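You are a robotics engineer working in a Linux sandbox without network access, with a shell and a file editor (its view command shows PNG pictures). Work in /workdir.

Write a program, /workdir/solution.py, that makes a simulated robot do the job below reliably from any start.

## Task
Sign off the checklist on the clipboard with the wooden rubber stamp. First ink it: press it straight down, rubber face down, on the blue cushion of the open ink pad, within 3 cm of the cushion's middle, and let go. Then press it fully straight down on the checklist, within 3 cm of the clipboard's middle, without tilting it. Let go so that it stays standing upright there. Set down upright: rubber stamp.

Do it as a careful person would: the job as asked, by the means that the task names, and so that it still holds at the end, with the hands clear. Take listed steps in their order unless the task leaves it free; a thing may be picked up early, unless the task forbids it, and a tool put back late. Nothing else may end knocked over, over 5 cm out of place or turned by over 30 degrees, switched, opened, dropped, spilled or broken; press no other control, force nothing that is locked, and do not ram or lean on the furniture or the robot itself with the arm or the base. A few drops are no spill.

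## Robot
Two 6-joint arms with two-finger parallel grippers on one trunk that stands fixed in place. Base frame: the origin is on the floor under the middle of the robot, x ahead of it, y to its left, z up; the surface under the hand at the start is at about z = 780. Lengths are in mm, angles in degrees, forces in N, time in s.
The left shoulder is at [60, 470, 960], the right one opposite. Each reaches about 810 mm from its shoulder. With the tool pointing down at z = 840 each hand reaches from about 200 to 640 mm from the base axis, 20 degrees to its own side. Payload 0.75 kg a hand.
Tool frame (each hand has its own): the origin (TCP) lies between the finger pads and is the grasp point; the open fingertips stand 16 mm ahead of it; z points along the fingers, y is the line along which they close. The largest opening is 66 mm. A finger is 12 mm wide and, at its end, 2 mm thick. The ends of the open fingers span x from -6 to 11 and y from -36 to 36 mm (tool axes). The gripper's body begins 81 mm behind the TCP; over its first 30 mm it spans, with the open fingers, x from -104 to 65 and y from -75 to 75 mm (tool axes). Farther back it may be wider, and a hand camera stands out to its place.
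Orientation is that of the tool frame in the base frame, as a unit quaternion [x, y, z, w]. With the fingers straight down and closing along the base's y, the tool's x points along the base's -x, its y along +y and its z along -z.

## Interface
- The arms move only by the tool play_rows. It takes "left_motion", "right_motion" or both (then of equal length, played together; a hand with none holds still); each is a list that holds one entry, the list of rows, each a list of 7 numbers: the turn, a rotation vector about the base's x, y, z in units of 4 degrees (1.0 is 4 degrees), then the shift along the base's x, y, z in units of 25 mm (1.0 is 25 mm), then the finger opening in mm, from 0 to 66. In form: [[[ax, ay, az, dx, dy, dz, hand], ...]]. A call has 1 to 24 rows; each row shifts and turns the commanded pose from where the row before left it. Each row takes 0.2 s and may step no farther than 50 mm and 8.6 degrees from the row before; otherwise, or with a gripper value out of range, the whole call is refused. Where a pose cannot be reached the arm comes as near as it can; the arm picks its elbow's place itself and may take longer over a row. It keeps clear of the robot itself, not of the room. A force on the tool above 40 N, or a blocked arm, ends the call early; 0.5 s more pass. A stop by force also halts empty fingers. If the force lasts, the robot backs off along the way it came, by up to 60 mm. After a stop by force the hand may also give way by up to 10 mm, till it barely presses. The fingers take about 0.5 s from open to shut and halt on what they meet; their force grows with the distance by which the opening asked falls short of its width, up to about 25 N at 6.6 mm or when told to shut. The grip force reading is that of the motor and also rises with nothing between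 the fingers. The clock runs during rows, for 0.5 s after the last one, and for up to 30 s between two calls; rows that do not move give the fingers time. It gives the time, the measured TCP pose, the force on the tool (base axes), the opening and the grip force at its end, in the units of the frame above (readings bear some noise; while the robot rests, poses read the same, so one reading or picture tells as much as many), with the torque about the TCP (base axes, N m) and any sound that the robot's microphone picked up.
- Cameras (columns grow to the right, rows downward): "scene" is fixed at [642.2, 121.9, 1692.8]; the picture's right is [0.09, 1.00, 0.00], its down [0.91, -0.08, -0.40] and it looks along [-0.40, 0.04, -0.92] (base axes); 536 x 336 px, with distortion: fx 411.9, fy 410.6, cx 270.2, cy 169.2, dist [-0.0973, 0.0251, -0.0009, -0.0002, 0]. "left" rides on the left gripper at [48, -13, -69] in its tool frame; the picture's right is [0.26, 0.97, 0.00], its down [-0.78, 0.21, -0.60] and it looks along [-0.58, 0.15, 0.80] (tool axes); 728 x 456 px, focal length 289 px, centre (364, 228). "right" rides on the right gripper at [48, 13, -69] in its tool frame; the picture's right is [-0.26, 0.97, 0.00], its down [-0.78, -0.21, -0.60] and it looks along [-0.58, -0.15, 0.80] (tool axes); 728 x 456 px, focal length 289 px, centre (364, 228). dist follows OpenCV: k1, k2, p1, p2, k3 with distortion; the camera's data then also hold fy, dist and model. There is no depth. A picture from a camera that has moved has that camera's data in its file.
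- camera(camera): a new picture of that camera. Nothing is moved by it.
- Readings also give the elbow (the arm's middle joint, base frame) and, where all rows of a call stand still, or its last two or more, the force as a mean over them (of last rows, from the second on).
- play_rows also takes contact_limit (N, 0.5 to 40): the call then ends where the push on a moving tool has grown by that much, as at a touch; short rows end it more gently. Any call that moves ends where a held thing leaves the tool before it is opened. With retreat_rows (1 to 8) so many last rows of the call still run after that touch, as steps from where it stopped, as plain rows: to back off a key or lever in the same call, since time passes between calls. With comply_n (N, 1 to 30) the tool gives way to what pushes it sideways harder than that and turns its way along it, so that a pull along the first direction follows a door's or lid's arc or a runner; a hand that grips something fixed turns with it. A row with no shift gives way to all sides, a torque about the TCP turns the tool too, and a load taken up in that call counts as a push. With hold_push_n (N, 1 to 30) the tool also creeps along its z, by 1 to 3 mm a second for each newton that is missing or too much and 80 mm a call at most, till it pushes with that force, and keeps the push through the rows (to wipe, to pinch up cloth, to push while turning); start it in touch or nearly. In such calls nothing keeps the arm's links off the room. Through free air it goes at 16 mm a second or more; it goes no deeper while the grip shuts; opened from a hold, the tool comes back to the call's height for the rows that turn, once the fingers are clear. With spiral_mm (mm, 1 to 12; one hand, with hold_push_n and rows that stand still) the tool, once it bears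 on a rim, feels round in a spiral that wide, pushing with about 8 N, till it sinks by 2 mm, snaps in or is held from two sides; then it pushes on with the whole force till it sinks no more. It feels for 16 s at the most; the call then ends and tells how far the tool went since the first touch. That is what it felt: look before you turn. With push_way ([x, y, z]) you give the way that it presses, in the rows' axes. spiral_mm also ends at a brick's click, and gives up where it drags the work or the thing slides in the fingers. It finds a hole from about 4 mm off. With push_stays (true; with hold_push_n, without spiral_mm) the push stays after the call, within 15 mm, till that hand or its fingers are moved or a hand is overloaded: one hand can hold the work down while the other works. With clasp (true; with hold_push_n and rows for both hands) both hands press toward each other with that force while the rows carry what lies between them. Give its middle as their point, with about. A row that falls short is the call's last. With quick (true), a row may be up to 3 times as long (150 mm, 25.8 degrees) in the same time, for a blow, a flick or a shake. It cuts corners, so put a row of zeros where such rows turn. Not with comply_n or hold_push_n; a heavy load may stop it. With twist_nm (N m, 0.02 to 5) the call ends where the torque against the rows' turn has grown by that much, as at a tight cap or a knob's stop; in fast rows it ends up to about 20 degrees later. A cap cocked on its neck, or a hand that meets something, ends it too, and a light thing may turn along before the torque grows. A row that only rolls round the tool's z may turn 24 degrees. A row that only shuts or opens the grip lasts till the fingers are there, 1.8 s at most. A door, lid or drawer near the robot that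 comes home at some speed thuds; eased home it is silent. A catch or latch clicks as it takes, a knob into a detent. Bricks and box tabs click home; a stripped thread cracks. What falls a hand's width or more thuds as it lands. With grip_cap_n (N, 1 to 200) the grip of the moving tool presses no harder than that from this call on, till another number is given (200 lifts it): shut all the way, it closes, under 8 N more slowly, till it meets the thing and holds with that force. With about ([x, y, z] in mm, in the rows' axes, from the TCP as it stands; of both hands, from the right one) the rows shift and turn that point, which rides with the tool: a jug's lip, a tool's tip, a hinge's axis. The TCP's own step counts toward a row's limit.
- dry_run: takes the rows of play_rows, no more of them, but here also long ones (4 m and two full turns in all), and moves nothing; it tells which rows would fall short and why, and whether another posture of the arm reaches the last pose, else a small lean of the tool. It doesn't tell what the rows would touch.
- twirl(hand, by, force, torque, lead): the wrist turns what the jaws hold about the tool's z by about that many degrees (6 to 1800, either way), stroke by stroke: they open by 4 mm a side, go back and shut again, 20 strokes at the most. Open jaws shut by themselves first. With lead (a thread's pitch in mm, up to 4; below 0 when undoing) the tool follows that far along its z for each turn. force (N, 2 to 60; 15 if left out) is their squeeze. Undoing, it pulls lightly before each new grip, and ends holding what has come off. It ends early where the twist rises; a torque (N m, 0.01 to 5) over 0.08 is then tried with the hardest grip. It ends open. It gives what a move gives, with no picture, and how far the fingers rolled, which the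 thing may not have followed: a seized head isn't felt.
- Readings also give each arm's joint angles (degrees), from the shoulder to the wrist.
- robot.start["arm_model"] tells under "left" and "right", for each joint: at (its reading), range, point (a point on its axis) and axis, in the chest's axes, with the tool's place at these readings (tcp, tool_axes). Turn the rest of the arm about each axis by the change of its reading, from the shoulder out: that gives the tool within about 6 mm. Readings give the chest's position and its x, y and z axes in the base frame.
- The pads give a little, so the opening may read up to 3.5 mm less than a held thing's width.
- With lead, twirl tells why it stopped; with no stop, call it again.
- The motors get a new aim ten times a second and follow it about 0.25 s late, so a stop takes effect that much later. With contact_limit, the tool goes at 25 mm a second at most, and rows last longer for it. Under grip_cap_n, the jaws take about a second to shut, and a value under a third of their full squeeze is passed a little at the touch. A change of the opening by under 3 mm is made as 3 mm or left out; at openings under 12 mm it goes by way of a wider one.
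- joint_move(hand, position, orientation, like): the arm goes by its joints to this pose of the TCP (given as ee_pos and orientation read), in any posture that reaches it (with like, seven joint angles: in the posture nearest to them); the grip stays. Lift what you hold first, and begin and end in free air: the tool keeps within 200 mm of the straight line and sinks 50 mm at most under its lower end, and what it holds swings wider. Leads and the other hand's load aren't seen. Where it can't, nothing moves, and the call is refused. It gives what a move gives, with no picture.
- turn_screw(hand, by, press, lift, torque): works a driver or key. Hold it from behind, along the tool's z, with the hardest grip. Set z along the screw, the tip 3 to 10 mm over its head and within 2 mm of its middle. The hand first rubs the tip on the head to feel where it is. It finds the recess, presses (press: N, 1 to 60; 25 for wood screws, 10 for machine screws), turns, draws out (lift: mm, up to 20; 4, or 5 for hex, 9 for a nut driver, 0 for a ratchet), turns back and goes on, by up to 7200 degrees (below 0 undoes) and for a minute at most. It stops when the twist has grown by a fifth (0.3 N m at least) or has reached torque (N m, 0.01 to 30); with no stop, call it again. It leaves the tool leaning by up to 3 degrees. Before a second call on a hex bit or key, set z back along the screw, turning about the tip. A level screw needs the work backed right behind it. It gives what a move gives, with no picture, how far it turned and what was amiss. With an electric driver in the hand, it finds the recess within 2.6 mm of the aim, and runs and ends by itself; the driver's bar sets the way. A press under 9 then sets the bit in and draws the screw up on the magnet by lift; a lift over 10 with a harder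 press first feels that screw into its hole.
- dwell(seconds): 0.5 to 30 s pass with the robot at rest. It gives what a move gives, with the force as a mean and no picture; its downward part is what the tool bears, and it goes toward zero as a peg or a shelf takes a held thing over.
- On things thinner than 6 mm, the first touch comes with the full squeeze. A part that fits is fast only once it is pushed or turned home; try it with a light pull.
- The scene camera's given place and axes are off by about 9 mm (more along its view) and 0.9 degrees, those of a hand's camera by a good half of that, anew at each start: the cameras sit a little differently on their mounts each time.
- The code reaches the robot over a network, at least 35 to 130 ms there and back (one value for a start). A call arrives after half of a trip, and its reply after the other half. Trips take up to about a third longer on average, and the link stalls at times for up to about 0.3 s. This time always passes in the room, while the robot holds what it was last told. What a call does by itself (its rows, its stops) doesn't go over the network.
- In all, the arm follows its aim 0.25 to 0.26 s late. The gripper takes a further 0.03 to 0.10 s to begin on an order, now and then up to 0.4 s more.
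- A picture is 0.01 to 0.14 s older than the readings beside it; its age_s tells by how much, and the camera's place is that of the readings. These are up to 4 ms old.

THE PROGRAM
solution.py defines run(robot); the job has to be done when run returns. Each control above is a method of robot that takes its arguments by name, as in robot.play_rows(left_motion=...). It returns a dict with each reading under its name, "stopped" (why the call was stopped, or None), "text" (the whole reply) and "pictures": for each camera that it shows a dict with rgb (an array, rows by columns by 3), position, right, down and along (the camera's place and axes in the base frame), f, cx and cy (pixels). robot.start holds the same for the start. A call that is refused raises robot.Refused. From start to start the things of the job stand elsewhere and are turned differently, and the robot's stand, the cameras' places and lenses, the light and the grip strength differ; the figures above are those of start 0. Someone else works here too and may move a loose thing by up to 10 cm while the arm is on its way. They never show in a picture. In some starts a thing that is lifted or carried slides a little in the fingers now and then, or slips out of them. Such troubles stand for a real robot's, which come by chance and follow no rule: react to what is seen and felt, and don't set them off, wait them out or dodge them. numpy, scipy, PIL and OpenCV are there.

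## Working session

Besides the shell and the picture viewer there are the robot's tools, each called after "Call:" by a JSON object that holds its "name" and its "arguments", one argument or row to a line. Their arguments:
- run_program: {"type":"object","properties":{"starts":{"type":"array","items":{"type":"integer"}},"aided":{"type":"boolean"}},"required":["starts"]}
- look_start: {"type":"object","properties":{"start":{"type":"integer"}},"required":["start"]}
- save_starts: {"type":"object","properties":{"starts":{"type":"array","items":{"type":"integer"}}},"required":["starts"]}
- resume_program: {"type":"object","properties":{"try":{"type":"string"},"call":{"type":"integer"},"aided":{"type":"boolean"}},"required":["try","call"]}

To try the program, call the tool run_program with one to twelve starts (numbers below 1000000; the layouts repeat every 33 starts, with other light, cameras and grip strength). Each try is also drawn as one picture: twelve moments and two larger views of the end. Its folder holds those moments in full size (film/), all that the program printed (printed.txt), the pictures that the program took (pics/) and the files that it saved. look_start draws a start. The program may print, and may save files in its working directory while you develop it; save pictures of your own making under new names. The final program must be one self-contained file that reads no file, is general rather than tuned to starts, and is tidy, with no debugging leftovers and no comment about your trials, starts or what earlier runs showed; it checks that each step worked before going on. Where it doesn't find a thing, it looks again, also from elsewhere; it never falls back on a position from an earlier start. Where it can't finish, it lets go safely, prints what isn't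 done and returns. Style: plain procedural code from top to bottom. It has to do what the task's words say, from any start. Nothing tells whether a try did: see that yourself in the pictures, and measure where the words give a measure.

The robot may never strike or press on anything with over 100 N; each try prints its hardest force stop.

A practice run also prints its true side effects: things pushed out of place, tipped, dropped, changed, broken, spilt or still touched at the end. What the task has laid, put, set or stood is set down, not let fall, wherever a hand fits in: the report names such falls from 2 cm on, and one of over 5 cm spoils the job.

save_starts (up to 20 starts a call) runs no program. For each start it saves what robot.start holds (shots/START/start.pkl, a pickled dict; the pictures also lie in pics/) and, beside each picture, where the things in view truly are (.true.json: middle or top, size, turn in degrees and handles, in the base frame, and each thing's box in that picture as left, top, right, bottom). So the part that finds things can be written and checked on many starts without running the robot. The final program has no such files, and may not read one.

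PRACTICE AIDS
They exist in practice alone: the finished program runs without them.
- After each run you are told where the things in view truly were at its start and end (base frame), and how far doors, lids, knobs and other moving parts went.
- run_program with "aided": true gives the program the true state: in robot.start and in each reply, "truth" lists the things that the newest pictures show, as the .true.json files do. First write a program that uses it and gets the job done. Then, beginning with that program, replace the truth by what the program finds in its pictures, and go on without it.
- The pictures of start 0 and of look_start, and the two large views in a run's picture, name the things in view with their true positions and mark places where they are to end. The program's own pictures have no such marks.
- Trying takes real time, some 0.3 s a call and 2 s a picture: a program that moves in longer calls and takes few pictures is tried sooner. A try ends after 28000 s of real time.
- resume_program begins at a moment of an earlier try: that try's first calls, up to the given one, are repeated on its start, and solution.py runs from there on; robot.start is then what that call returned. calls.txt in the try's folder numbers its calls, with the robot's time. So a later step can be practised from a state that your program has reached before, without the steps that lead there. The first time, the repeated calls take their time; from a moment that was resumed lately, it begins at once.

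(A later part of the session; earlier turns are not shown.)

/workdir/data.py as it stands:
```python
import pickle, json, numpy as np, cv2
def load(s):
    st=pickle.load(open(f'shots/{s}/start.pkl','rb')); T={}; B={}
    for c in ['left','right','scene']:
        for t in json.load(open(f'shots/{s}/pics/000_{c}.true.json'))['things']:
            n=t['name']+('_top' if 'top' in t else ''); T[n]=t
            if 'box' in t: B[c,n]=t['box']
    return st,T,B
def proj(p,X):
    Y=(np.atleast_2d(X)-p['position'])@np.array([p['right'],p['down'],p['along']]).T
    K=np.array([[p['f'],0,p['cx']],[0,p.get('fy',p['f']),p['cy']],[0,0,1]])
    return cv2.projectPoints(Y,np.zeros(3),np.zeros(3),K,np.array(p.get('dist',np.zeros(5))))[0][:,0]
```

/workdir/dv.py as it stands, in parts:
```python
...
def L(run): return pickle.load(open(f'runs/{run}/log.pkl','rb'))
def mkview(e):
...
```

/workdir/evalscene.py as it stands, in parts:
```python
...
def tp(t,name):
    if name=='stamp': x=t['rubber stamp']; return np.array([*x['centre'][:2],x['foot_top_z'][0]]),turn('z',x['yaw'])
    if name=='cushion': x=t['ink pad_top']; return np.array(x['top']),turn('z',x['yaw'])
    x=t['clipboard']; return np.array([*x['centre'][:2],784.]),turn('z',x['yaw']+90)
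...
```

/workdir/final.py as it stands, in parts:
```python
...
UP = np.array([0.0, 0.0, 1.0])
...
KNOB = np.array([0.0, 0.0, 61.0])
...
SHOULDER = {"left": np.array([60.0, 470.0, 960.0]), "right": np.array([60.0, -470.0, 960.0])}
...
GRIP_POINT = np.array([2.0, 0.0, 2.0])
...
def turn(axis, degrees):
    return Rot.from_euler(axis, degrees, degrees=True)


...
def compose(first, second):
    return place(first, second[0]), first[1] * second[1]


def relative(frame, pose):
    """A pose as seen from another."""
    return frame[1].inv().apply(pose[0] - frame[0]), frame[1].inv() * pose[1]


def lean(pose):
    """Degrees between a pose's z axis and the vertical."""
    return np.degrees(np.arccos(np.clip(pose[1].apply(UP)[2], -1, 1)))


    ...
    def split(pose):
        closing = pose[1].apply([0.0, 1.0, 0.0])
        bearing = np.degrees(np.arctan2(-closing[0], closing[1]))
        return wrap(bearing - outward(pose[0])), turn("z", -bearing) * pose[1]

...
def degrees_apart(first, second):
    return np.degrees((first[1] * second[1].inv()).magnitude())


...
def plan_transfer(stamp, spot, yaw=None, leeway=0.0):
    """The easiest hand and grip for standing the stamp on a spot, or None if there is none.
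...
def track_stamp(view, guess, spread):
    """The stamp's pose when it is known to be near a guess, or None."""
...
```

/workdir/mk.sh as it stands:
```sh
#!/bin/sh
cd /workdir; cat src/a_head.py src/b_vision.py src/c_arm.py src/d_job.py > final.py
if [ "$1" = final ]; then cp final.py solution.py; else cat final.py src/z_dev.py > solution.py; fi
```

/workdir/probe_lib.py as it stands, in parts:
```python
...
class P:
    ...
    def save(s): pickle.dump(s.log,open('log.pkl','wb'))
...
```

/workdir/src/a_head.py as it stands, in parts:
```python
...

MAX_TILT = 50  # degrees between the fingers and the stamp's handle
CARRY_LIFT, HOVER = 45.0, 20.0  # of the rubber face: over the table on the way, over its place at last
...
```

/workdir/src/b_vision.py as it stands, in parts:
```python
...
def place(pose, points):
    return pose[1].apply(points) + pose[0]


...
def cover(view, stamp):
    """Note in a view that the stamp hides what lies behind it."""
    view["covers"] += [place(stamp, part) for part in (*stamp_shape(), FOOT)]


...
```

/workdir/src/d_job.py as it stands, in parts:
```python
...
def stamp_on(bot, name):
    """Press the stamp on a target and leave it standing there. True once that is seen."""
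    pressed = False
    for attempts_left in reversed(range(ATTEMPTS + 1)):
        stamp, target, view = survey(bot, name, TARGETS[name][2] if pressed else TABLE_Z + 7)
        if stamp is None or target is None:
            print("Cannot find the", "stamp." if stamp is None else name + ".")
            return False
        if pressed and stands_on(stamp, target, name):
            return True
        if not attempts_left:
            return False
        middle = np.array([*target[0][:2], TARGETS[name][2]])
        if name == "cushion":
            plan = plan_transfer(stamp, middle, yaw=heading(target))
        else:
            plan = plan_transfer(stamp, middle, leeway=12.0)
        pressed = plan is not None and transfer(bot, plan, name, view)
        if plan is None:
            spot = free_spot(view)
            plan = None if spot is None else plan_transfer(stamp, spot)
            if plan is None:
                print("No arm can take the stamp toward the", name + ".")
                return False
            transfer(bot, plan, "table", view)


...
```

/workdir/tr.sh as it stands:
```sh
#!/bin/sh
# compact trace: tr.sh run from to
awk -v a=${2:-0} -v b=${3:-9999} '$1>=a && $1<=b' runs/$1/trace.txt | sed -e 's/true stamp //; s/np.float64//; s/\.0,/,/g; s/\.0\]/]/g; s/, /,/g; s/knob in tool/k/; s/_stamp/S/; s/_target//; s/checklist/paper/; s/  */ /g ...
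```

```bash
cd /workdir && python3 - <<'E'
from dv import *
for run in ('010_start12','010_start6'):
    print(run,[(i,e['truth']['ink pad']['centre'][:2],e['truth']['ink pad']['yaw']) for i,e in enumerate(L(run)) if 'ink pad' in e['truth'] and e['tag']=='scene'])
E
cat > evalplan.py <<'E'
import time,sys,final
from final import *
from data import load
exec(' '.join(sys.argv[2:]))
for s in eval(sys.argv[1]):
    st,T,B=load(s); t=time.time()
    S=(np.array([*T['rubber stamp']['centre'][:2],780.]),turn('z',-90)); P=np.array(T['ink pad_top']['top']); C=np.array([*T['clipboard']['centre'][:2],784.])
    def f(p):
        if p is None: return 'None'
        end=compose(p['end'],relative(p['stamp'],p['grip']))
        sp=[round(np.linalg.norm(q[0]-200*q[1].apply(UP)-SHOULDER[p['hand']])) for q in (p['grip'],end)]
        return f"{p['hand'][0]} t{180-lean(p['grip']):.0f} c{p['cost']:.0f} {sp} turn {degrees_apart(end,p['grip']):.0f}"
    a=plan_transfer(S,P,yaw=T['ink pad_top']['yaw']); b=plan_transfer((P,turn('z',T['ink pad_top']['yaw'])),C,leeway=15)
    print(s,f(a),'|',f(b),f'{time.time()-t:.0f}s')
E
python3 evalplan.py "[0,8,4,3,19,22,32,26,2,21,11,5,7,29,30,1,20,15]" "final.MAX_TILT=65"
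```

```text
010_start12 [(0, [450.0, -490.0], 93.0), (11, [450.0, -490.0], 93.0), (12, [450.0, -490.0], 93.0), (21, [450.0, -490.0], 93.0), (31, [450.0, -490.0], 93.0)]
010_start6 [(0, [403.0, -334.0], -101.0), (10, [403.0, -334.0], -101.0), (11, [403.0, -334.0], -101.0), (20, [403.0, -334.0], -101.0)]
0 l t35 c61 [528, 551] turn 55 | l t30 c56 [556, 314] turn 37 0s
8 r t30 c42 [544, 451] turn 41 | l t35 c68 [564, 331] turn 4 0s
4 r t25 c38 [530, 418] turn 84 | l t40 c87 [574, 419] turn 24 0s
3 r t0 c5 [534, 411] turn 54 | r t40 c81 [330, 564] turn 6 0s
19 r t35 c57 [536, 543] turn 51 | l t50 c99 [569, 411] turn 3 0s
22 r t20 c24 [527, 482] turn 36 | r t40 c84 [466, 571] turn 21 0s
32 r t15 c24 [533, 534] turn 72 | l t55 c110 [570, 390] turn 12 0s
26 r t5 c13 [535, 433] turn 85 | r t45 c97 [348, 570] turn 5 0s
2 r t0 c5 [540, 331] turn 21 | r t45 c101 [281, 572] turn 21 0s
21 r t5 c11 [534, 525] turn 71 | None 0s
11 r t10 c12 [528, 393] turn 23 | l t60 c127 [570, 414] turn 38 0s
5 r t0 c3 [467, 302] turn 55 | r t50 c116 [288, 576] turn 25 0s
7 r t0 c4 [423, 526] turn 67 | l t65 c143 [577, 454] turn 83 0s
29 r t0 c1 [513, 403] turn 17 | r t55 c128 [389, 578] turn 28 0s
30 r t0 c3 [448, 386] turn 56 | None 0s
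1 r t0 c3 [485, 518] turn 55 | r t65 c144 [479, 580] turn 10 0s
20 r t35 c70 [562, 431] turn 1 | None 0s
15 r t5 c10 [539, 444] turn 21 | None 0s
```

```bash
cd /workdir && sed -i 's/^MAX_TILT = 50/MAX_TILT = 65/' src/a_head.py && sed -i 's/leeway=12.0/leeway=15.0/' src/d_job.py && ./mk.sh && cat > res.py <<'E'
"""summary of a run's traces"""
import sys,glob,re
for a in sys.argv[1:]:
  for d in sorted(glob.glob(f'runs/{a}*'),key=lambda x:int(x.split('start')[1])):
    out=[]; last=''
    for l in open(d+'/trace.txt'):
        w=l.split()
        if len(w)<2: continue
        m=re.search(r'tilt (\d+)$',l.strip())
        if w[1]=='PIC' and m: last=m.group(1); pic=w[2]
        if w[1]=='plan_transfer': out.append('| '+('noplan' if w[2]=='None' else w[2][0]+w[4]))
        elif w[1]=='pressed:': out.append('F'+l.split(',')[-1].strip(' ]\n'))
        elif w[1]=='press_down': out.append(f't{last}')
        elif w[1]=='transfer': out.append(w[2][:3]+('+' if w[3]=='True' else f'-@{w[0]}'))
        elif 'STOP' in l: out.append(f'STOP@{w[0]}')
        elif 'FAILED' in l: out.append(f'FAILED@{w[0]}')
        elif w[1] in('stands_on','register_scene') and w[2]=='False' or w[1]=='has_moved' and w[2]=='True' or w[1] in ('find_stamp','track_stamp','line_up','mount_error') and w[2]=='None' or w[1] in('find_target','track_target') and w[3]=='None': out.append(f'!{w[1]}@{w[0]}')
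    print(d[5:],' '.join(out))
E
```

```text
(no output)
```

Call:
{"name": "run_program", "arguments": {
  "starts": [36,37,38,40,44,62,34,54],
  "aided": true
}}

```text
start 36: the program ran to its end; ended at 161 s after 145 calls; force stops 0; side effects: none; picture: runs/012_start36/film.png
truly, at the start (base frame, mm): rubber stamp middle [450.0, -118.0, 819.0], turned -90.0 degrees; ink pad top [456.0, -430.0, 794.0], turned 144.0 degrees; clipboard middle [453.0, 116.0, 789.0], turned -165.0 degrees; ink pad middle [435.0, -459.0, 788.0], turned 144.0 degrees
truly, at the end (base frame, mm): rubber stamp middle [452.0, 121.0, 823.0], turned -32.0 degrees; ink pad top [456.0, -430.0, 794.0], turned 144.0 degrees; clipboard middle [453.0, 116.0, 789.0], turned -165.0 degrees; ink pad middle [435.0, -459.0, 788.0], turned 144.0 degrees
Done: the stamp was inked and stands on the checklist.

start 37: the program ran to its end; ended at 117 s after 95 calls; force stops 0; side effects: none; picture: runs/012_start37/film.png
truly, at the start (base frame, mm): rubber stamp middle [518.0, -72.0, 819.0], turned -90.0 degrees; ink pad top [364.0, -161.0, 794.0], turned -6.0 degrees; clipboard middle [430.0, 150.0, 789.0], turned 0.0 degrees; ink pad middle [368.0, -125.0, 788.0], turned -6.0 degrees; shirt back panel middle [690.0, -141.0, 783.0], its own corners [[594.0, 148.0, 783.0], [600.0, -425.0, 782.0], [638.0, -406.0, 784.0], [711.0, 20.0, 785.0]], 57% lying open
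truly, at the end (base frame, mm): rubber stamp middle [440.0, 160.0, 823.0], turned -57.0 degrees; ink pad top [364.0, -161.0, 794.0], turned -6.0 degrees; clipboard middle [430.0, 150.0, 789.0], turned 0.0 degrees
Done: the stamp was inked and stands on the checklist.

start 38: the program ran to its end; ended at 123 s after 103 calls; force stops 0; side effects: none; picture: runs/012_start38/film.png
truly, at the start (base frame, mm): rubber stamp middle [327.0, -99.0, 819.0], turned -90.0 degrees; ink pad top [319.0, -354.0, 794.0], turned -35.0 degrees; clipboard middle [397.0, 189.0, 789.0], turned -179.0 degrees; ink pad middle [340.0, -324.0, 788.0], turned -35.0 degrees; shirt back panel middle [640.0, -141.0, 783.0], its own corners [[544.0, 148.0, 783.0], [550.0, -425.0, 782.0], [588.0, -406.0, 784.0], [661.0, 20.0, 785.0]], 57% lying open; shirt back panel middle [729.0, -139.0, 781.0], its own corners [[542.0, 156.0, 781.0], [551.0, -442.0, 780.0], [904.0, -411.0, 780.0], [881.0, 142.0, 781.0]], 100% lying open; shirt back panel middle [723.0, -132.0, 782.0], its own corners [[534.0, 143.0, 782.0], [548.0, -412.0, 782.0], [896.0, -388.0, 782.0], [826.0, 63.0, 783.0]], 100% lying open; shirt back panel middle [726.0, -123.0, 780.0], its own corners [[529.0, 162.0, 780.0], [554.0, -423.0, 780.0], [904.0, -386.0, 780.0], [876.0, 163.0, 780.0]], 100% lying open
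truly, at the end (base frame, mm): rubber stamp middle [386.0, 186.0, 823.0], turned -44.0 degrees; ink pad top [319.0, -354.0, 794.0], turned -35.0 degrees; clipboard middle [397.0, 189.0, 789.0], turned -179.0 degrees; ink pad middle [340.0, -324.0, 788.0], turned -35.0 degrees
Done: the stamp was inked and stands on the checklist.

start 40: the program ran to its end; ended at 145 s after 142 calls; force stops 0; side effects: none; picture: runs/012_start40/film.png
truly, at the start (base frame, mm): rubber stamp middle [344.0, -172.0, 819.0], turned -90.0 degrees; ink pad top [468.0, -154.0, 794.0], turned -23.0 degrees; clipboard middle [425.0, 212.0, 789.0], turned -2.0 degrees; ink pad middle [482.0, -121.0, 788.0], turned -23.0 degrees; shirt back panel middle [740.0, -141.0, 783.0], its own corners [[644.0, 148.0, 783.0], [650.0, -425.0, 782.0], [688.0, -406.0, 784.0], [761.0, 20.0, 785.0]], 57% lying open
truly, at the end (base frame, mm): rubber stamp middle [427.0, 210.0, 823.0], turned -20.0 degrees; ink pad top [468.0, -154.0, 794.0], turned -23.0 degrees; clipboard middle [425.0, 212.0, 789.0], turned -2.0 degrees
Done: the stamp was inked and stands on the checklist.

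start 44: the program ran to its end; ended at 105 s after 93 calls; force stops 0; side effects: none; picture: runs/012_start44/film.png
truly, at the start (base frame, mm): rubber stamp middle [394.0, -29.0, 819.0], turned -90.0 degrees; ink pad top [367.0, -197.0, 794.0], turned -67.0 degrees; clipboard middle [385.0, 281.0, 789.0], turned 170.0 degrees; ink pad middle [400.0, -183.0, 788.0], turned -67.0 degrees; shirt back panel middle [640.0, -41.0, 783.0], its own corners [[544.0, 248.0, 783.0], [550.0, -325.0, 782.0], [588.0, -306.0, 784.0], [661.0, 120.0, 785.0]], 57% lying open; shirt back panel middle [723.0, -32.0, 782.0], its own corners [[534.0, 243.0, 782.0], [548.0, -312.0, 782.0], [896.0, -288.0, 782.0], [826.0, 163.0, 783.0]], 100% lying open; shirt back panel middle [729.0, -39.0, 781.0], its own corners [[542.0, 256.0, 781.0], [551.0, -342.0, 780.0], [904.0, -311.0, 780.0], [881.0, 242.0, 781.0]], 100% lying open; shirt back panel middle [726.0, -23.0, 780.0], its own corners [[529.0, 262.0, 780.0], [554.0, -323.0, 780.0], [904.0, -286.0, 780.0], [876.0, 263.0, 780.0]], 100% lying open
truly, at the end (base frame, mm): rubber stamp middle [391.0, 286.0, 823.0], turned -87.0 degrees; ink pad top [367.0, -197.0, 794.0], turned -67.0 degrees; clipboard middle [385.0, 281.0, 789.0], turned 170.0 degrees
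Done: the stamp was inked and stands on the checklist.

start 62: the program ran to its end; ended at 166 s after 125 calls; force stops 0; side effects: none; picture: runs/012_start62/film.png
truly, at the start (base frame, mm): rubber stamp middle [442.0, -143.0, 819.0], turned -90.0 degrees; ink pad top [412.0, -303.0, 794.0], turned -107.0 degrees; clipboard middle [390.0, 207.0, 789.0], turned -17.0 degrees; ink pad middle [447.0, -313.0, 788.0], turned -107.0 degrees; shirt back panel middle [690.0, -141.0, 783.0], its own corners [[594.0, 148.0, 783.0], [600.0, -425.0, 782.0], [638.0, -406.0, 784.0], [711.0, 20.0, 785.0]], 57% lying open; shirt back panel middle [773.0, -132.0, 782.0], its own corners [[584.0, 143.0, 782.0], [598.0, -412.0, 782.0], [946.0, -388.0, 782.0], [876.0, 63.0, 783.0]], 100% lying open; shirt back panel middle [779.0, -139.0, 781.0], its own corners [[592.0, 156.0, 781.0], [601.0, -442.0, 780.0], [954.0, -411.0, 780.0], [931.0, 142.0, 781.0]], 100% lying open
truly, at the end (base frame, mm): rubber stamp middle [413.0, -305.0, 833.0], turned -111.0 degrees; ink pad top [412.0, -303.0, 794.0], turned -107.0 degrees; clipboard middle [390.0, 207.0, 789.0], turned -17.0 degrees
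Not done: the stamp is inked, but does not stand pressed on the checklist.

start 34: the program ran to its end; ended at 191 s after 196 calls; force stops 0; side effects: none; picture: runs/012_start34/film.png
truly, at the start (base frame, mm): rubber stamp middle [362.0, -103.0, 819.0], turned -90.0 degrees; ink pad top [551.0, -341.0, 794.0], turned 145.0 degrees; clipboard middle [472.0, 175.0, 789.0], turned 4.0 degrees; ink pad middle [530.0, -371.0, 788.0], turned 145.0 degrees
truly, at the end (base frame, mm): rubber stamp middle [473.0, 173.0, 823.0], turned -42.0 degrees; ink pad top [551.0, -341.0, 794.0], turned 145.0 degrees; clipboard middle [472.0, 175.0, 789.0], turned 4.0 degrees
truly, parts that move: iron heat dial turns from 0 (shut) to 240 (open) degrees: 180 at the start, 180 to 180 on the way, 180 at the end
Done: the stamp was inked and stands on the checklist.

start 54: the program ran to its end; ended at 179 s after 153 calls; force stops 0; side effects: none; picture: runs/012_start54/film.png
truly, at the start (base frame, mm): rubber stamp middle [362.0, -20.0, 819.0], turned -90.0 degrees; ink pad top [469.0, -139.0, 794.0], turned -161.0 degrees; clipboard middle [381.0, 236.0, 789.0], turned -11.0 degrees; ink pad middle [481.0, -173.0, 788.0], turned -161.0 degrees
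truly, at the end (base frame, mm): rubber stamp middle [396.0, 244.0, 823.0], turned -155.0 degrees; ink pad top [469.0, -139.0, 794.0], turned -161.0 degrees; clipboard middle [381.0, 236.0, 789.0], turned -11.0 degrees
Done: the stamp was inked and stands on the checklist.
```

```bash
cd /workdir && python3 res.py 012; ./tr.sh 012_start62 50 200 | cut -c1-250 | tail -22
```

```text
012_start34 | r0 F18.0 t0 cus+ | r65 t4 che-@136.2 | l0 F21.7 t0 che+
012_start36 | r0 F18.5 t1 cus+ | r40 F19.1 t15 che+ !stands_on@119.2 | l5 F17.1 t1 che+
012_start37 | r20 !mount_error@13.4 F21.1 t1 cus+ | l45 F20.8 t0 che+
012_start38 | r0 F19.4 t0 cus+ | r50 F19.2 t1 che+
012_start40 | r0 F17.4 t2 cus+ | noplan | r10 F12.4 t2 tab+ | l15 F21.2 t0 che+
012_start44 | r10 F28.4 t1 cus+ | l55 F18.8 t1 che+
012_start54 | r0 F19.6 t4 cus+ | l60 !mount_error@69.2 che-@82.5 | noplan | r5 F11.4 t4 tab+ | l5 F19.8 t0 che+
012_start62 | r0 F21.0 t0 cus+ | r55 !register_scene@68.8 che-@71.8 | r65 !find_stamp@83.5 che-@87.5 | r65 !find_stamp@98.3 che-@102.3 | r65 !find_stamp@113.1 che-@117.1 | r65 !find_stamp@127.9 che-@131.8 | r65 !find_stamp@142.7 che-@146.6 | r65 !find_stamp@157.5 che-@161.5
 51.0 PIC 10 scene [413,-305,833] yaw -111.0 tilt 0 | findS [420.7,-311.3,790] z[-0.4,-0] yaw 75 | find cushion [412.7,-304.3,795.2] z[-0.2,-0] yaw 68 | stands_on True
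 51.0 PIC 11 scene [413,-305,833] yaw -111.0 tilt 0 | findS [423.8,-314,783.3] z[-0.3,0] yaw 74 | find paper [394.6,205.2,785.5] z[-0.1,-0.1] yaw 73 | plan_transfer right tilt 55 cost 128 grip [424,-314,851] end [388,192,784] 45
 57.9 PIC 12 right [413,-305,833] yaw -111.0 tilt 0 | findS [402.1,-304.8,788] z[-0.9,1.5] yaw 74
 61.2 PIC 13 right [413,-305,833] yaw -111.0 tilt 0 | trackS [406.1,-303.3,789.3] z[-1,1.2] yaw 74 k [-0.3,-2.3,47.3] [-47.7,0.7]
 67.0 PIC 14 right [413,-305,833] yaw -111.0 tilt 0 | trackS [408.4,-302.9,790.6] z[-1.4,1.5] yaw 75 k [-1.7,-1.7,1.6] [-48,1.3]
 68.8 PIC 15 right [413,-305,833] yaw -111.0 tilt 0 | trackS [408.5,-303.1,790.3] z[-1.3,1.5] yaw 76 k [0.3,0.6,3] [-48.1,1.4] | register_scene False [-16.8,12.5,0] | set_fingers 66.0 -> 65.6 at [407.9,-301.8,854.3] | transfer paper False
 77.2 PIC 16 scene [413,-305,833] yaw -111.0 tilt 0 | findS [428.7,-311.5,783.6] z[-0.3,0] yaw 74 | find paper [399.9,207.6,785.4] z[-0.1,-0.1] yaw 73 | plan_transfer right tilt 65 cost 143 grip [428,-311,851] end [393,194,784] 180
 83.5 PIC 17 right [413,-305,833] yaw -111.0 tilt 0 | findS None | set_fingers 66.0 -> 65.6 at [381.9,-226.8,864.5] | transfer paper False
 92.3 PIC 18 scene [413,-305,833] yaw -111.0 tilt 0 | findS [429,-311.5,783.3] z[-0.3,0] yaw 74 | find paper [399.9,207.6,785.4] z[-0.1,-0.1] yaw 73 | plan_transfer right tilt 65 cost 143 grip [429,-311,851] end [393,194,784] 180
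 98.3 PIC 19 right [413,-305,833] yaw -111.0 tilt 0 | findS None | set_fingers 66.0 -> 65.6 at [383.8,-226.1,865.9] | transfer paper False
 107.0 PIC 20 scene [413,-305,833] yaw -111.0 tilt 0 | findS [429,-311.5,783.3] z[-0.3,0] yaw 74 | find paper [399.9,207.6,785.4] z[-0.1,-0.1] yaw 73 | plan_transfer right tilt 65 cost 143 grip [429,-311,851] end [393,194,784] 180
 113.1 PIC 21 right [413,-305,833] yaw -111.0 tilt 0 | findS None | set_fingers 66.0 -> 65.6 at [382.7,-228.2,862.8] | transfer paper False
 121.8 PIC 22 scene [413,-305,833] yaw -111.0 tilt 0 | findS [428.5,-311.4,783.6] z[-0.3,0.1] yaw 72 | find paper [399.9,207.6,785.4] z[-0.1,-0.1] yaw 73 | plan_transfer right tilt 65 cost 143 grip [428,-311,851] end [393,194,784] 180
 127.9 PIC 23 right [413,-305,833] yaw -111.0 tilt 0 | findS None | set_fingers 66.0 -> 65.6 at [385.6,-225.6,863.5] | transfer paper False
 136.6 PIC 24 scene [413,-305,833] yaw -111.0 tilt 0 | findS [428.8,-311.6,783.3] z[-0.3,0] yaw 74 | find paper [399.9,207.6,785.4] z[-0.1,-0.1] yaw 73 | plan_transfer right tilt 65 cost 143 grip [428,-311,851] end [393,194,784] 180
 142.7 PIC 25 right [413,-305,833] yaw -111.0 tilt 0 | findS None | set_fingers 66.0 -> 65.6 at [384,-226.5,862.2] | transfer paper False
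 151.4 PIC 26 scene [413,-305,833] yaw -111.0 tilt 0 | findS [428.9,-311.4,783.6] z[-0.3,0] yaw 74 | find paper [399.8,207.6,785.5] z[-0.1,-0.1] yaw 73 | plan_transfer right tilt 65 cost 143 grip [428,-311,851] end [393,194,784] 180
 157.5 PIC 27 right [413,-305,833] yaw -111.0 tilt 0 | findS None | set_fingers 66.0 -> 65.6 at [384.9,-227.7,864.2] | transfer paper False
 166.2 PIC 28 scene [413,-305,833] yaw -111.0 tilt 0 | findS [429.4,-311.6,783.1] z[-0.4,0] yaw 74 | find paper [399.9,207.6,785.4] z[-0.1,-0.1] yaw 73
```

```bash
cd /workdir && ./tr.sh 012_start36 62 122 | cut -c1-230; awk '$1>=84 && $1<=112' runs/012_start36/moves.txt | cut -c1-170 | tail -24
```

```text
 66.5 PIC 13 right [463,-434,833] yaw -35.0 tilt 0 | trackS [458.3,-430.1,788.3] z[-3.7,-4.5] yaw -37 k [-0.5,0.5,2.7] [-32.2,0.4]
 72.7 PIC 14 right [463,-434,833] yaw -35.0 tilt 0 | trackS [458.2,-430.3,789] z[-3.7,-4.3] yaw -36 k [-0.3,-0.7,2.5] [-32.1,0.5]
 73.8 PIC 15 right [463,-434,833] yaw -35.0 tilt 0 | trackS [457.8,-430.7,788.8] z[-3.4,-4] yaw -37 k [1.3,-0.6,3.4] [-32.5,0.3] | register_scene True [-1.8,-1.8,0] | set_fingers 0.0 -> 29.0 at [454.4,-435.1,853.9]
 75.5 PIC 16 right [462,-434,833] yaw -35.0 tilt 0 | trackS [457.6,-430.6,789.2] z[-3.7,-4.4] yaw -36 k [2.1,-0.2,3.4] [-32.1,0.2]
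 85.9 PIC 17 right [449,96,855] yaw -28.0 tilt 10 | trackS [443.5,108.3,819.8] z[-0.1,0] yaw -30 k [2,-0.4,3.5] [-32,0]
 92.0 PIC 18 right [449,93,836] yaw -28.0 tilt 11 | trackS [442.9,106,801.3] z[0.3,0.2] yaw -30 k [2,-0.4,3.6] [-31.9,-0.1] | line_up 17.316531878418687
 92.0 PIC 19 scene [449,93,836] yaw -28.0 tilt 11 | has_moved False | pressed: force [10.9,19,19.1]
 104.7 PIC 20 right [449,94,825] yaw -29.0 tilt 15 | trackS [442.6,105.8,789.7] z[0.6,2.5] yaw -30 k [1.4,-0.4,0.5] [-34.4,0.7] | press_down ((17.316531878418687),12.0) True at [444.8,109.3,851.7] | set_fingers 66.0 -> 66.0 at [44
 119.2 PIC 21 scene [444,84,823] yaw -29.0 tilt 0 | findS [443.3,89,783.8] z[0.1,0] yaw -29 | find paper [452.9,120,782.5] z[-0,-0.1] yaw -76 | stands_on False | plan_transfer left tilt 5 cost 7 grip [445,88,850] end [453,120,784]
87.8 right 1 [-0.5 -1.7 -5.5] [442.5, 107.6, 864.3] [6.1, 7.8, 4.6] 29.0 [15.7 27.7]  T [447.0, 94.0, 834.0] -28.0 tilt 11
88.7 right 1 [ 1.6 -0.1  4.7] [442.7, 107.1, 863.2] [7.0, 11.1, 2.1] 29.0 [15.7 27.8]  T [448.0, 94.0, 833.0] -28.0 tilt 11
89.5 right 1 [1.4 0.4 5.8] [443.1, 106.5, 866.4] [-17.0, -21.5, -2.0] 29.0 [15.7 27.5]  T [448.0, 93.0, 837.0] -28.0 tilt 11
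90.4 right 1 [1.  1.  2.6] [445.8, 108.3, 875.1] [-18.6, -27.8, -1.2] 29.0 [16.3 27.9]  T [451.0, 96.0, 845.0] -28.0 tilt 10
91.2 right 1 [-1.7 -0.8 -6.1] [445.6, 108.2, 872.6] [5.0, 7.2, 4.7] 29.0 [16.3 27.8]  T [451.0, 95.0, 843.0] -28.0 tilt 10
92.0 right 1 [-1.5 -0.7 -3.6] [443.9, 106.7, 866.8] [5.8, 8.0, 3.8] 29.0 [15.9 27.5]  T [449.0, 94.0, 837.0] -28.0 tilt 11
93.3 right 1 [ 0.  0. -4.] [443.9, 107.2, 865.9] [4.4, 6.7, 4.4] 29.0 [15.9 27.7]  T [449.0, 94.0, 836.0] -29.0 tilt 11
94.2 right 1 [ 0.  -0.2 -4. ] [443.7, 106.7, 861.2] [4.7, 6.9, 4.1] 29.0 [15.8 27.6]  T [449.0, 94.0, 831.0] -28.0 tilt 11
95.0 right 1 [ 0.1  0.  -4. ] [443.6, 106.6, 857.8] [-13.2, -20.1, 0.8] 29.0 [15.8 27.6]  T [449.0, 94.0, 828.0] -28.0 tilt 11
95.9 right 1 [ 0.1  0.1 -4. ] [444.4, 108.8, 854.3] [15.7, 22.1, 7.1] 28.9 [16.2 27.9]  T [449.0, 95.0, 825.0] -29.0 tilt 13
96.7 right 1 [-0.2 -1.  -4. ] [444.5, 109.0, 854.4] [-2.3, -3.4, 4.4] 28.9 [16.4 27.8]  T [449.0, 95.0, 825.0] -29.0 tilt 13
97.6 right 1 [-0.3 -1.2 -4. ] [443.3, 107.2, 854.3] [-16.3, -22.0, 4.6] 28.9 [15.9 27.4]  T [448.0, 93.0, 825.0] -29.0 tilt 13
98.4 right 1 [ 0.3 -0.2 -4. ] [443.3, 107.2, 854.2] [-12.0, -17.0, 8.1] 28.9 [15.8 27.4]  T [448.0, 93.0, 825.0] -29.0 tilt 13
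99.3 right 1 [ 0.3 -0.2 -4. ] [444.8, 109.9, 853.7] [6.4, 10.8, 13.1] 28.8 [16.2 28.2]  T [449.0, 95.0, 825.0] -29.0 tilt 16
100.2 right 1 [-0.4 -1.6 -4. ] [445.2, 110.5, 853.6] [9.6, 16.2, 11.9] 28.8 [16.3 28.4]  T [449.0, 95.0, 825.0] -29.0 tilt 17
101.1 right 1 [-0.7 -1.9 -4. ] [444.0, 108.4, 853.7] [-12.5, -17.8, 10.4] 28.7 [16.2 27.5]  T [449.0, 94.0, 825.0] -29.0 tilt 14
102.0 right 1 [-0.1 -0.8 -4. ] [444.1, 108.4, 853.5] [-10.5, -14.3, 12.8] 28.7 [15.9 27.5]  T [449.0, 94.0, 825.0] -29.0 tilt 15
102.8 right 1 [-0.1 -0.8 -4. ] [444.2, 108.5, 851.7] [7.6, 11.9, 18.0] 28.1 [15.9 27.4]  T [448.0, 93.0, 825.0] -28.0 tilt 14
103.7 right 1 [-0.2 -0.9 -4. ] [444.6, 109.7, 851.7] [11.1, 19.7, 20.2] 28.1 [16.1 28.1]  T [449.0, 94.0, 825.0] -29.0 tilt 15
104.7 right 2 [0. 0. 0.] [444.6, 109.7, 851.7] [10.9, 19.0, 19.1] 28.1 [16.2 28.2]  T [449.0, 94.0, 825.0] -29.0 tilt 15
106.8 right 6 [ 1.1  6.3 24. ] [444.8, 109.3, 851.7] [16.3, 24.2, 10.2] 28.0 [16.3 28. ]  T [449.0, 94.0, 825.0] -29.0 tilt 16
108.4 right 2 [0. 0. 0.] [444.5, 108.9, 851.7] [-12.9, -18.5, -1.4] 66.0 [16.2 27.9]  T [444.0, 84.0, 823.0] -29.0 tilt 0
110.2 right 6 [ 0.  0. 50.] [441.7, 103.0, 871.8] [-9.1, -12.9, -4.6] 66.0 [14.6 25.8]  T [444.0, 84.0, 823.0] -29.0 tilt 0
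111.7 right 4 [ 2.8  5.9 29.9] [446.9, 108.7, 895.4] [-5.6, -8.7, -7.7] 66.0 [16.1 27.3]  T [444.0, 84.0, 823.0] -29.0 tilt 0
```

```bash
cd /workdir && cat > hov.py <<'E'
from evalscene import *
def hovers(runs,name='checklist',most=2):
  for a in runs:
   for run in sorted(glob.glob(f'runs/{a}*')):
    log=L(run[5:]); T={}; last=None; n=0
    for i,e in enumerate(log):
        T.update(e['truth'])
        if e['tag']=='scene' or not e['mount'][e['tag']]['known']: continue
        st=T['rubber stamp']; t=tp(T,'stamp'); mount=e['mount'][e['tag']]
        if e['read'][e['tag']+'_opening']>60:
            if np.linalg.norm(np.array(e['read'][e['tag']+'_ee_pos'])-place(t,KNOB))<30: last=(e,t); n=0
            continue
        g=tp(T,name)
        if np.linalg.norm((g[0]-t[0])[:2])>50 or last is None or t[0][2]-g[0][2]<8: continue
        n+=1
        if n>most: continue
        v0=mkview(last[0]); v=mkview(e)
        p0=track_stamp(v0,(place(v0['tool'],GRIP_POINT)-KNOB,last[1][1]),(6,6,6,4,4,6))
        if p0 is None: print('lost0',run,i); continue
        p=track_stamp(v,compose(v['tool'],relative(v0['tool'],p0)),(4,2,6,6,6,6))
        if p is None: print('lost',run,i); continue
        cover(v,p)
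        yield dict(key=f'{run[5:]}:{i}',e=e,v=v,p=p,g=g,st=st,T=dict(T),p0=p0,t0=last[1])
if __name__=='__main__':
    H=list(hovers(['008','009','010','011','012']))+list(hovers(['008','009','010','011','012'],'cushion',1))
    for h in H: del h['v']; h['name']='checklist' if h['g'][0][2]<790 else 'cushion'
    pickle.dump(H,open('hov.pkl','wb')); print(len(H))
    for j,h in enumerate(H):
        if h['name']=='checklist': print(j,h['key'],round(180-lean(mkview(h['e'])['tool'])),h['st']['tilt'],round(lean(h['p'])),end=' ; ')
E
python3 hov.py; python3 -c "import cv2; print(cv2.__version__, hasattr(cv2,'createLineSegmentDetector'))"
```

```text
74
0 008_start6:12 33 4 5 ; 1 008_start6:13 42 3 4 ; 2 008_start6:20 1 1 0 ; 3 008_start6:26 1 5 4 ; 4 009_start0:35 34 4 4 ; 5 009_start0:43 30 5 8 ; 6 009_start23:17 8 0 2 ; 7 009_start23:25 1 1 2 ; 8 009_start23:26 2 2 3 ; 9 010_start0:18 38 5 2 ; 10 010_start0:19 39 6 2 ; 11 010_start1:28 26 6 2 ; 12 010_start1:37 31 8 5 ; 13 010_start1:45 25 7 4 ; 14 010_start12:19 12 2 2 ; 15 010_start12:28 12 2 2 ; 16 010_start12:29 11 3 2 ; 17 010_start2:18 47 1 0 ; 18 010_start2:19 48 2 1 ; 19 010_start6:17 38 0 3 ; 20 010_start6:18 39 1 2 ; 21 011_start8:17 31 5 1 ; 22 011_start8:18 32 5 1 ; 23 011_start9:17 16 6 0 ; 24 011_start9:18 16 7 1 ; 25 012_start34:16 66 3 1 ; 26 012_start34:17 65 3 2 ; 27 012_start34:28 3 4 1 ; 28 012_start34:29 2 3 0 ; 29 012_start36:17 34 10 1 ; 30 012_start36:18 34 11 1 ; 31 012_start36:27 7 2 1 ; 32 012_start36:28 6 2 0 ; 33 012_start37:18 45 1 1 ; 34 012_start37:19 46 1 1 ; 35 012_start38:15 50 2 1 ; 36 012_start38:16 51 3 0 ; 37 012_start40:26 14 1 1 ; 38 012_start40:27 14 1 0 ; 39 012_start44:16 57 1 1 ; 40 012_start44:17 56 2 1 ; 41 012_start54:30 8 4 1 ; 42 012_start54:31 7 3 0 ; 4.12.0 True
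```

```bash
cd /workdir && cat > t1.py <<'E'
from evalscene import *
H=pickle.load(open('hov.pkl','rb')); ims=[]
for j in map(int,sys.argv[1:]):
    im=H[j]['e']['pic']['rgb'][:330].copy(); im=cv2.resize(im,(485,220),interpolation=cv2.INTER_AREA); cv2.putText(im,str(j),(5,210),0,0.6,(255,0,0),2); ims.append(im)
Image.fromarray(np.vstack([np.hstack(ims[i:i+3]) for i in range(0,len(ims),3)])).save('m.png')
E
python3 t1.py 1 3 4 7 11 12 14 17 19 23 25 27 29 33 35 37 39 41
```

```text
(no output)
```

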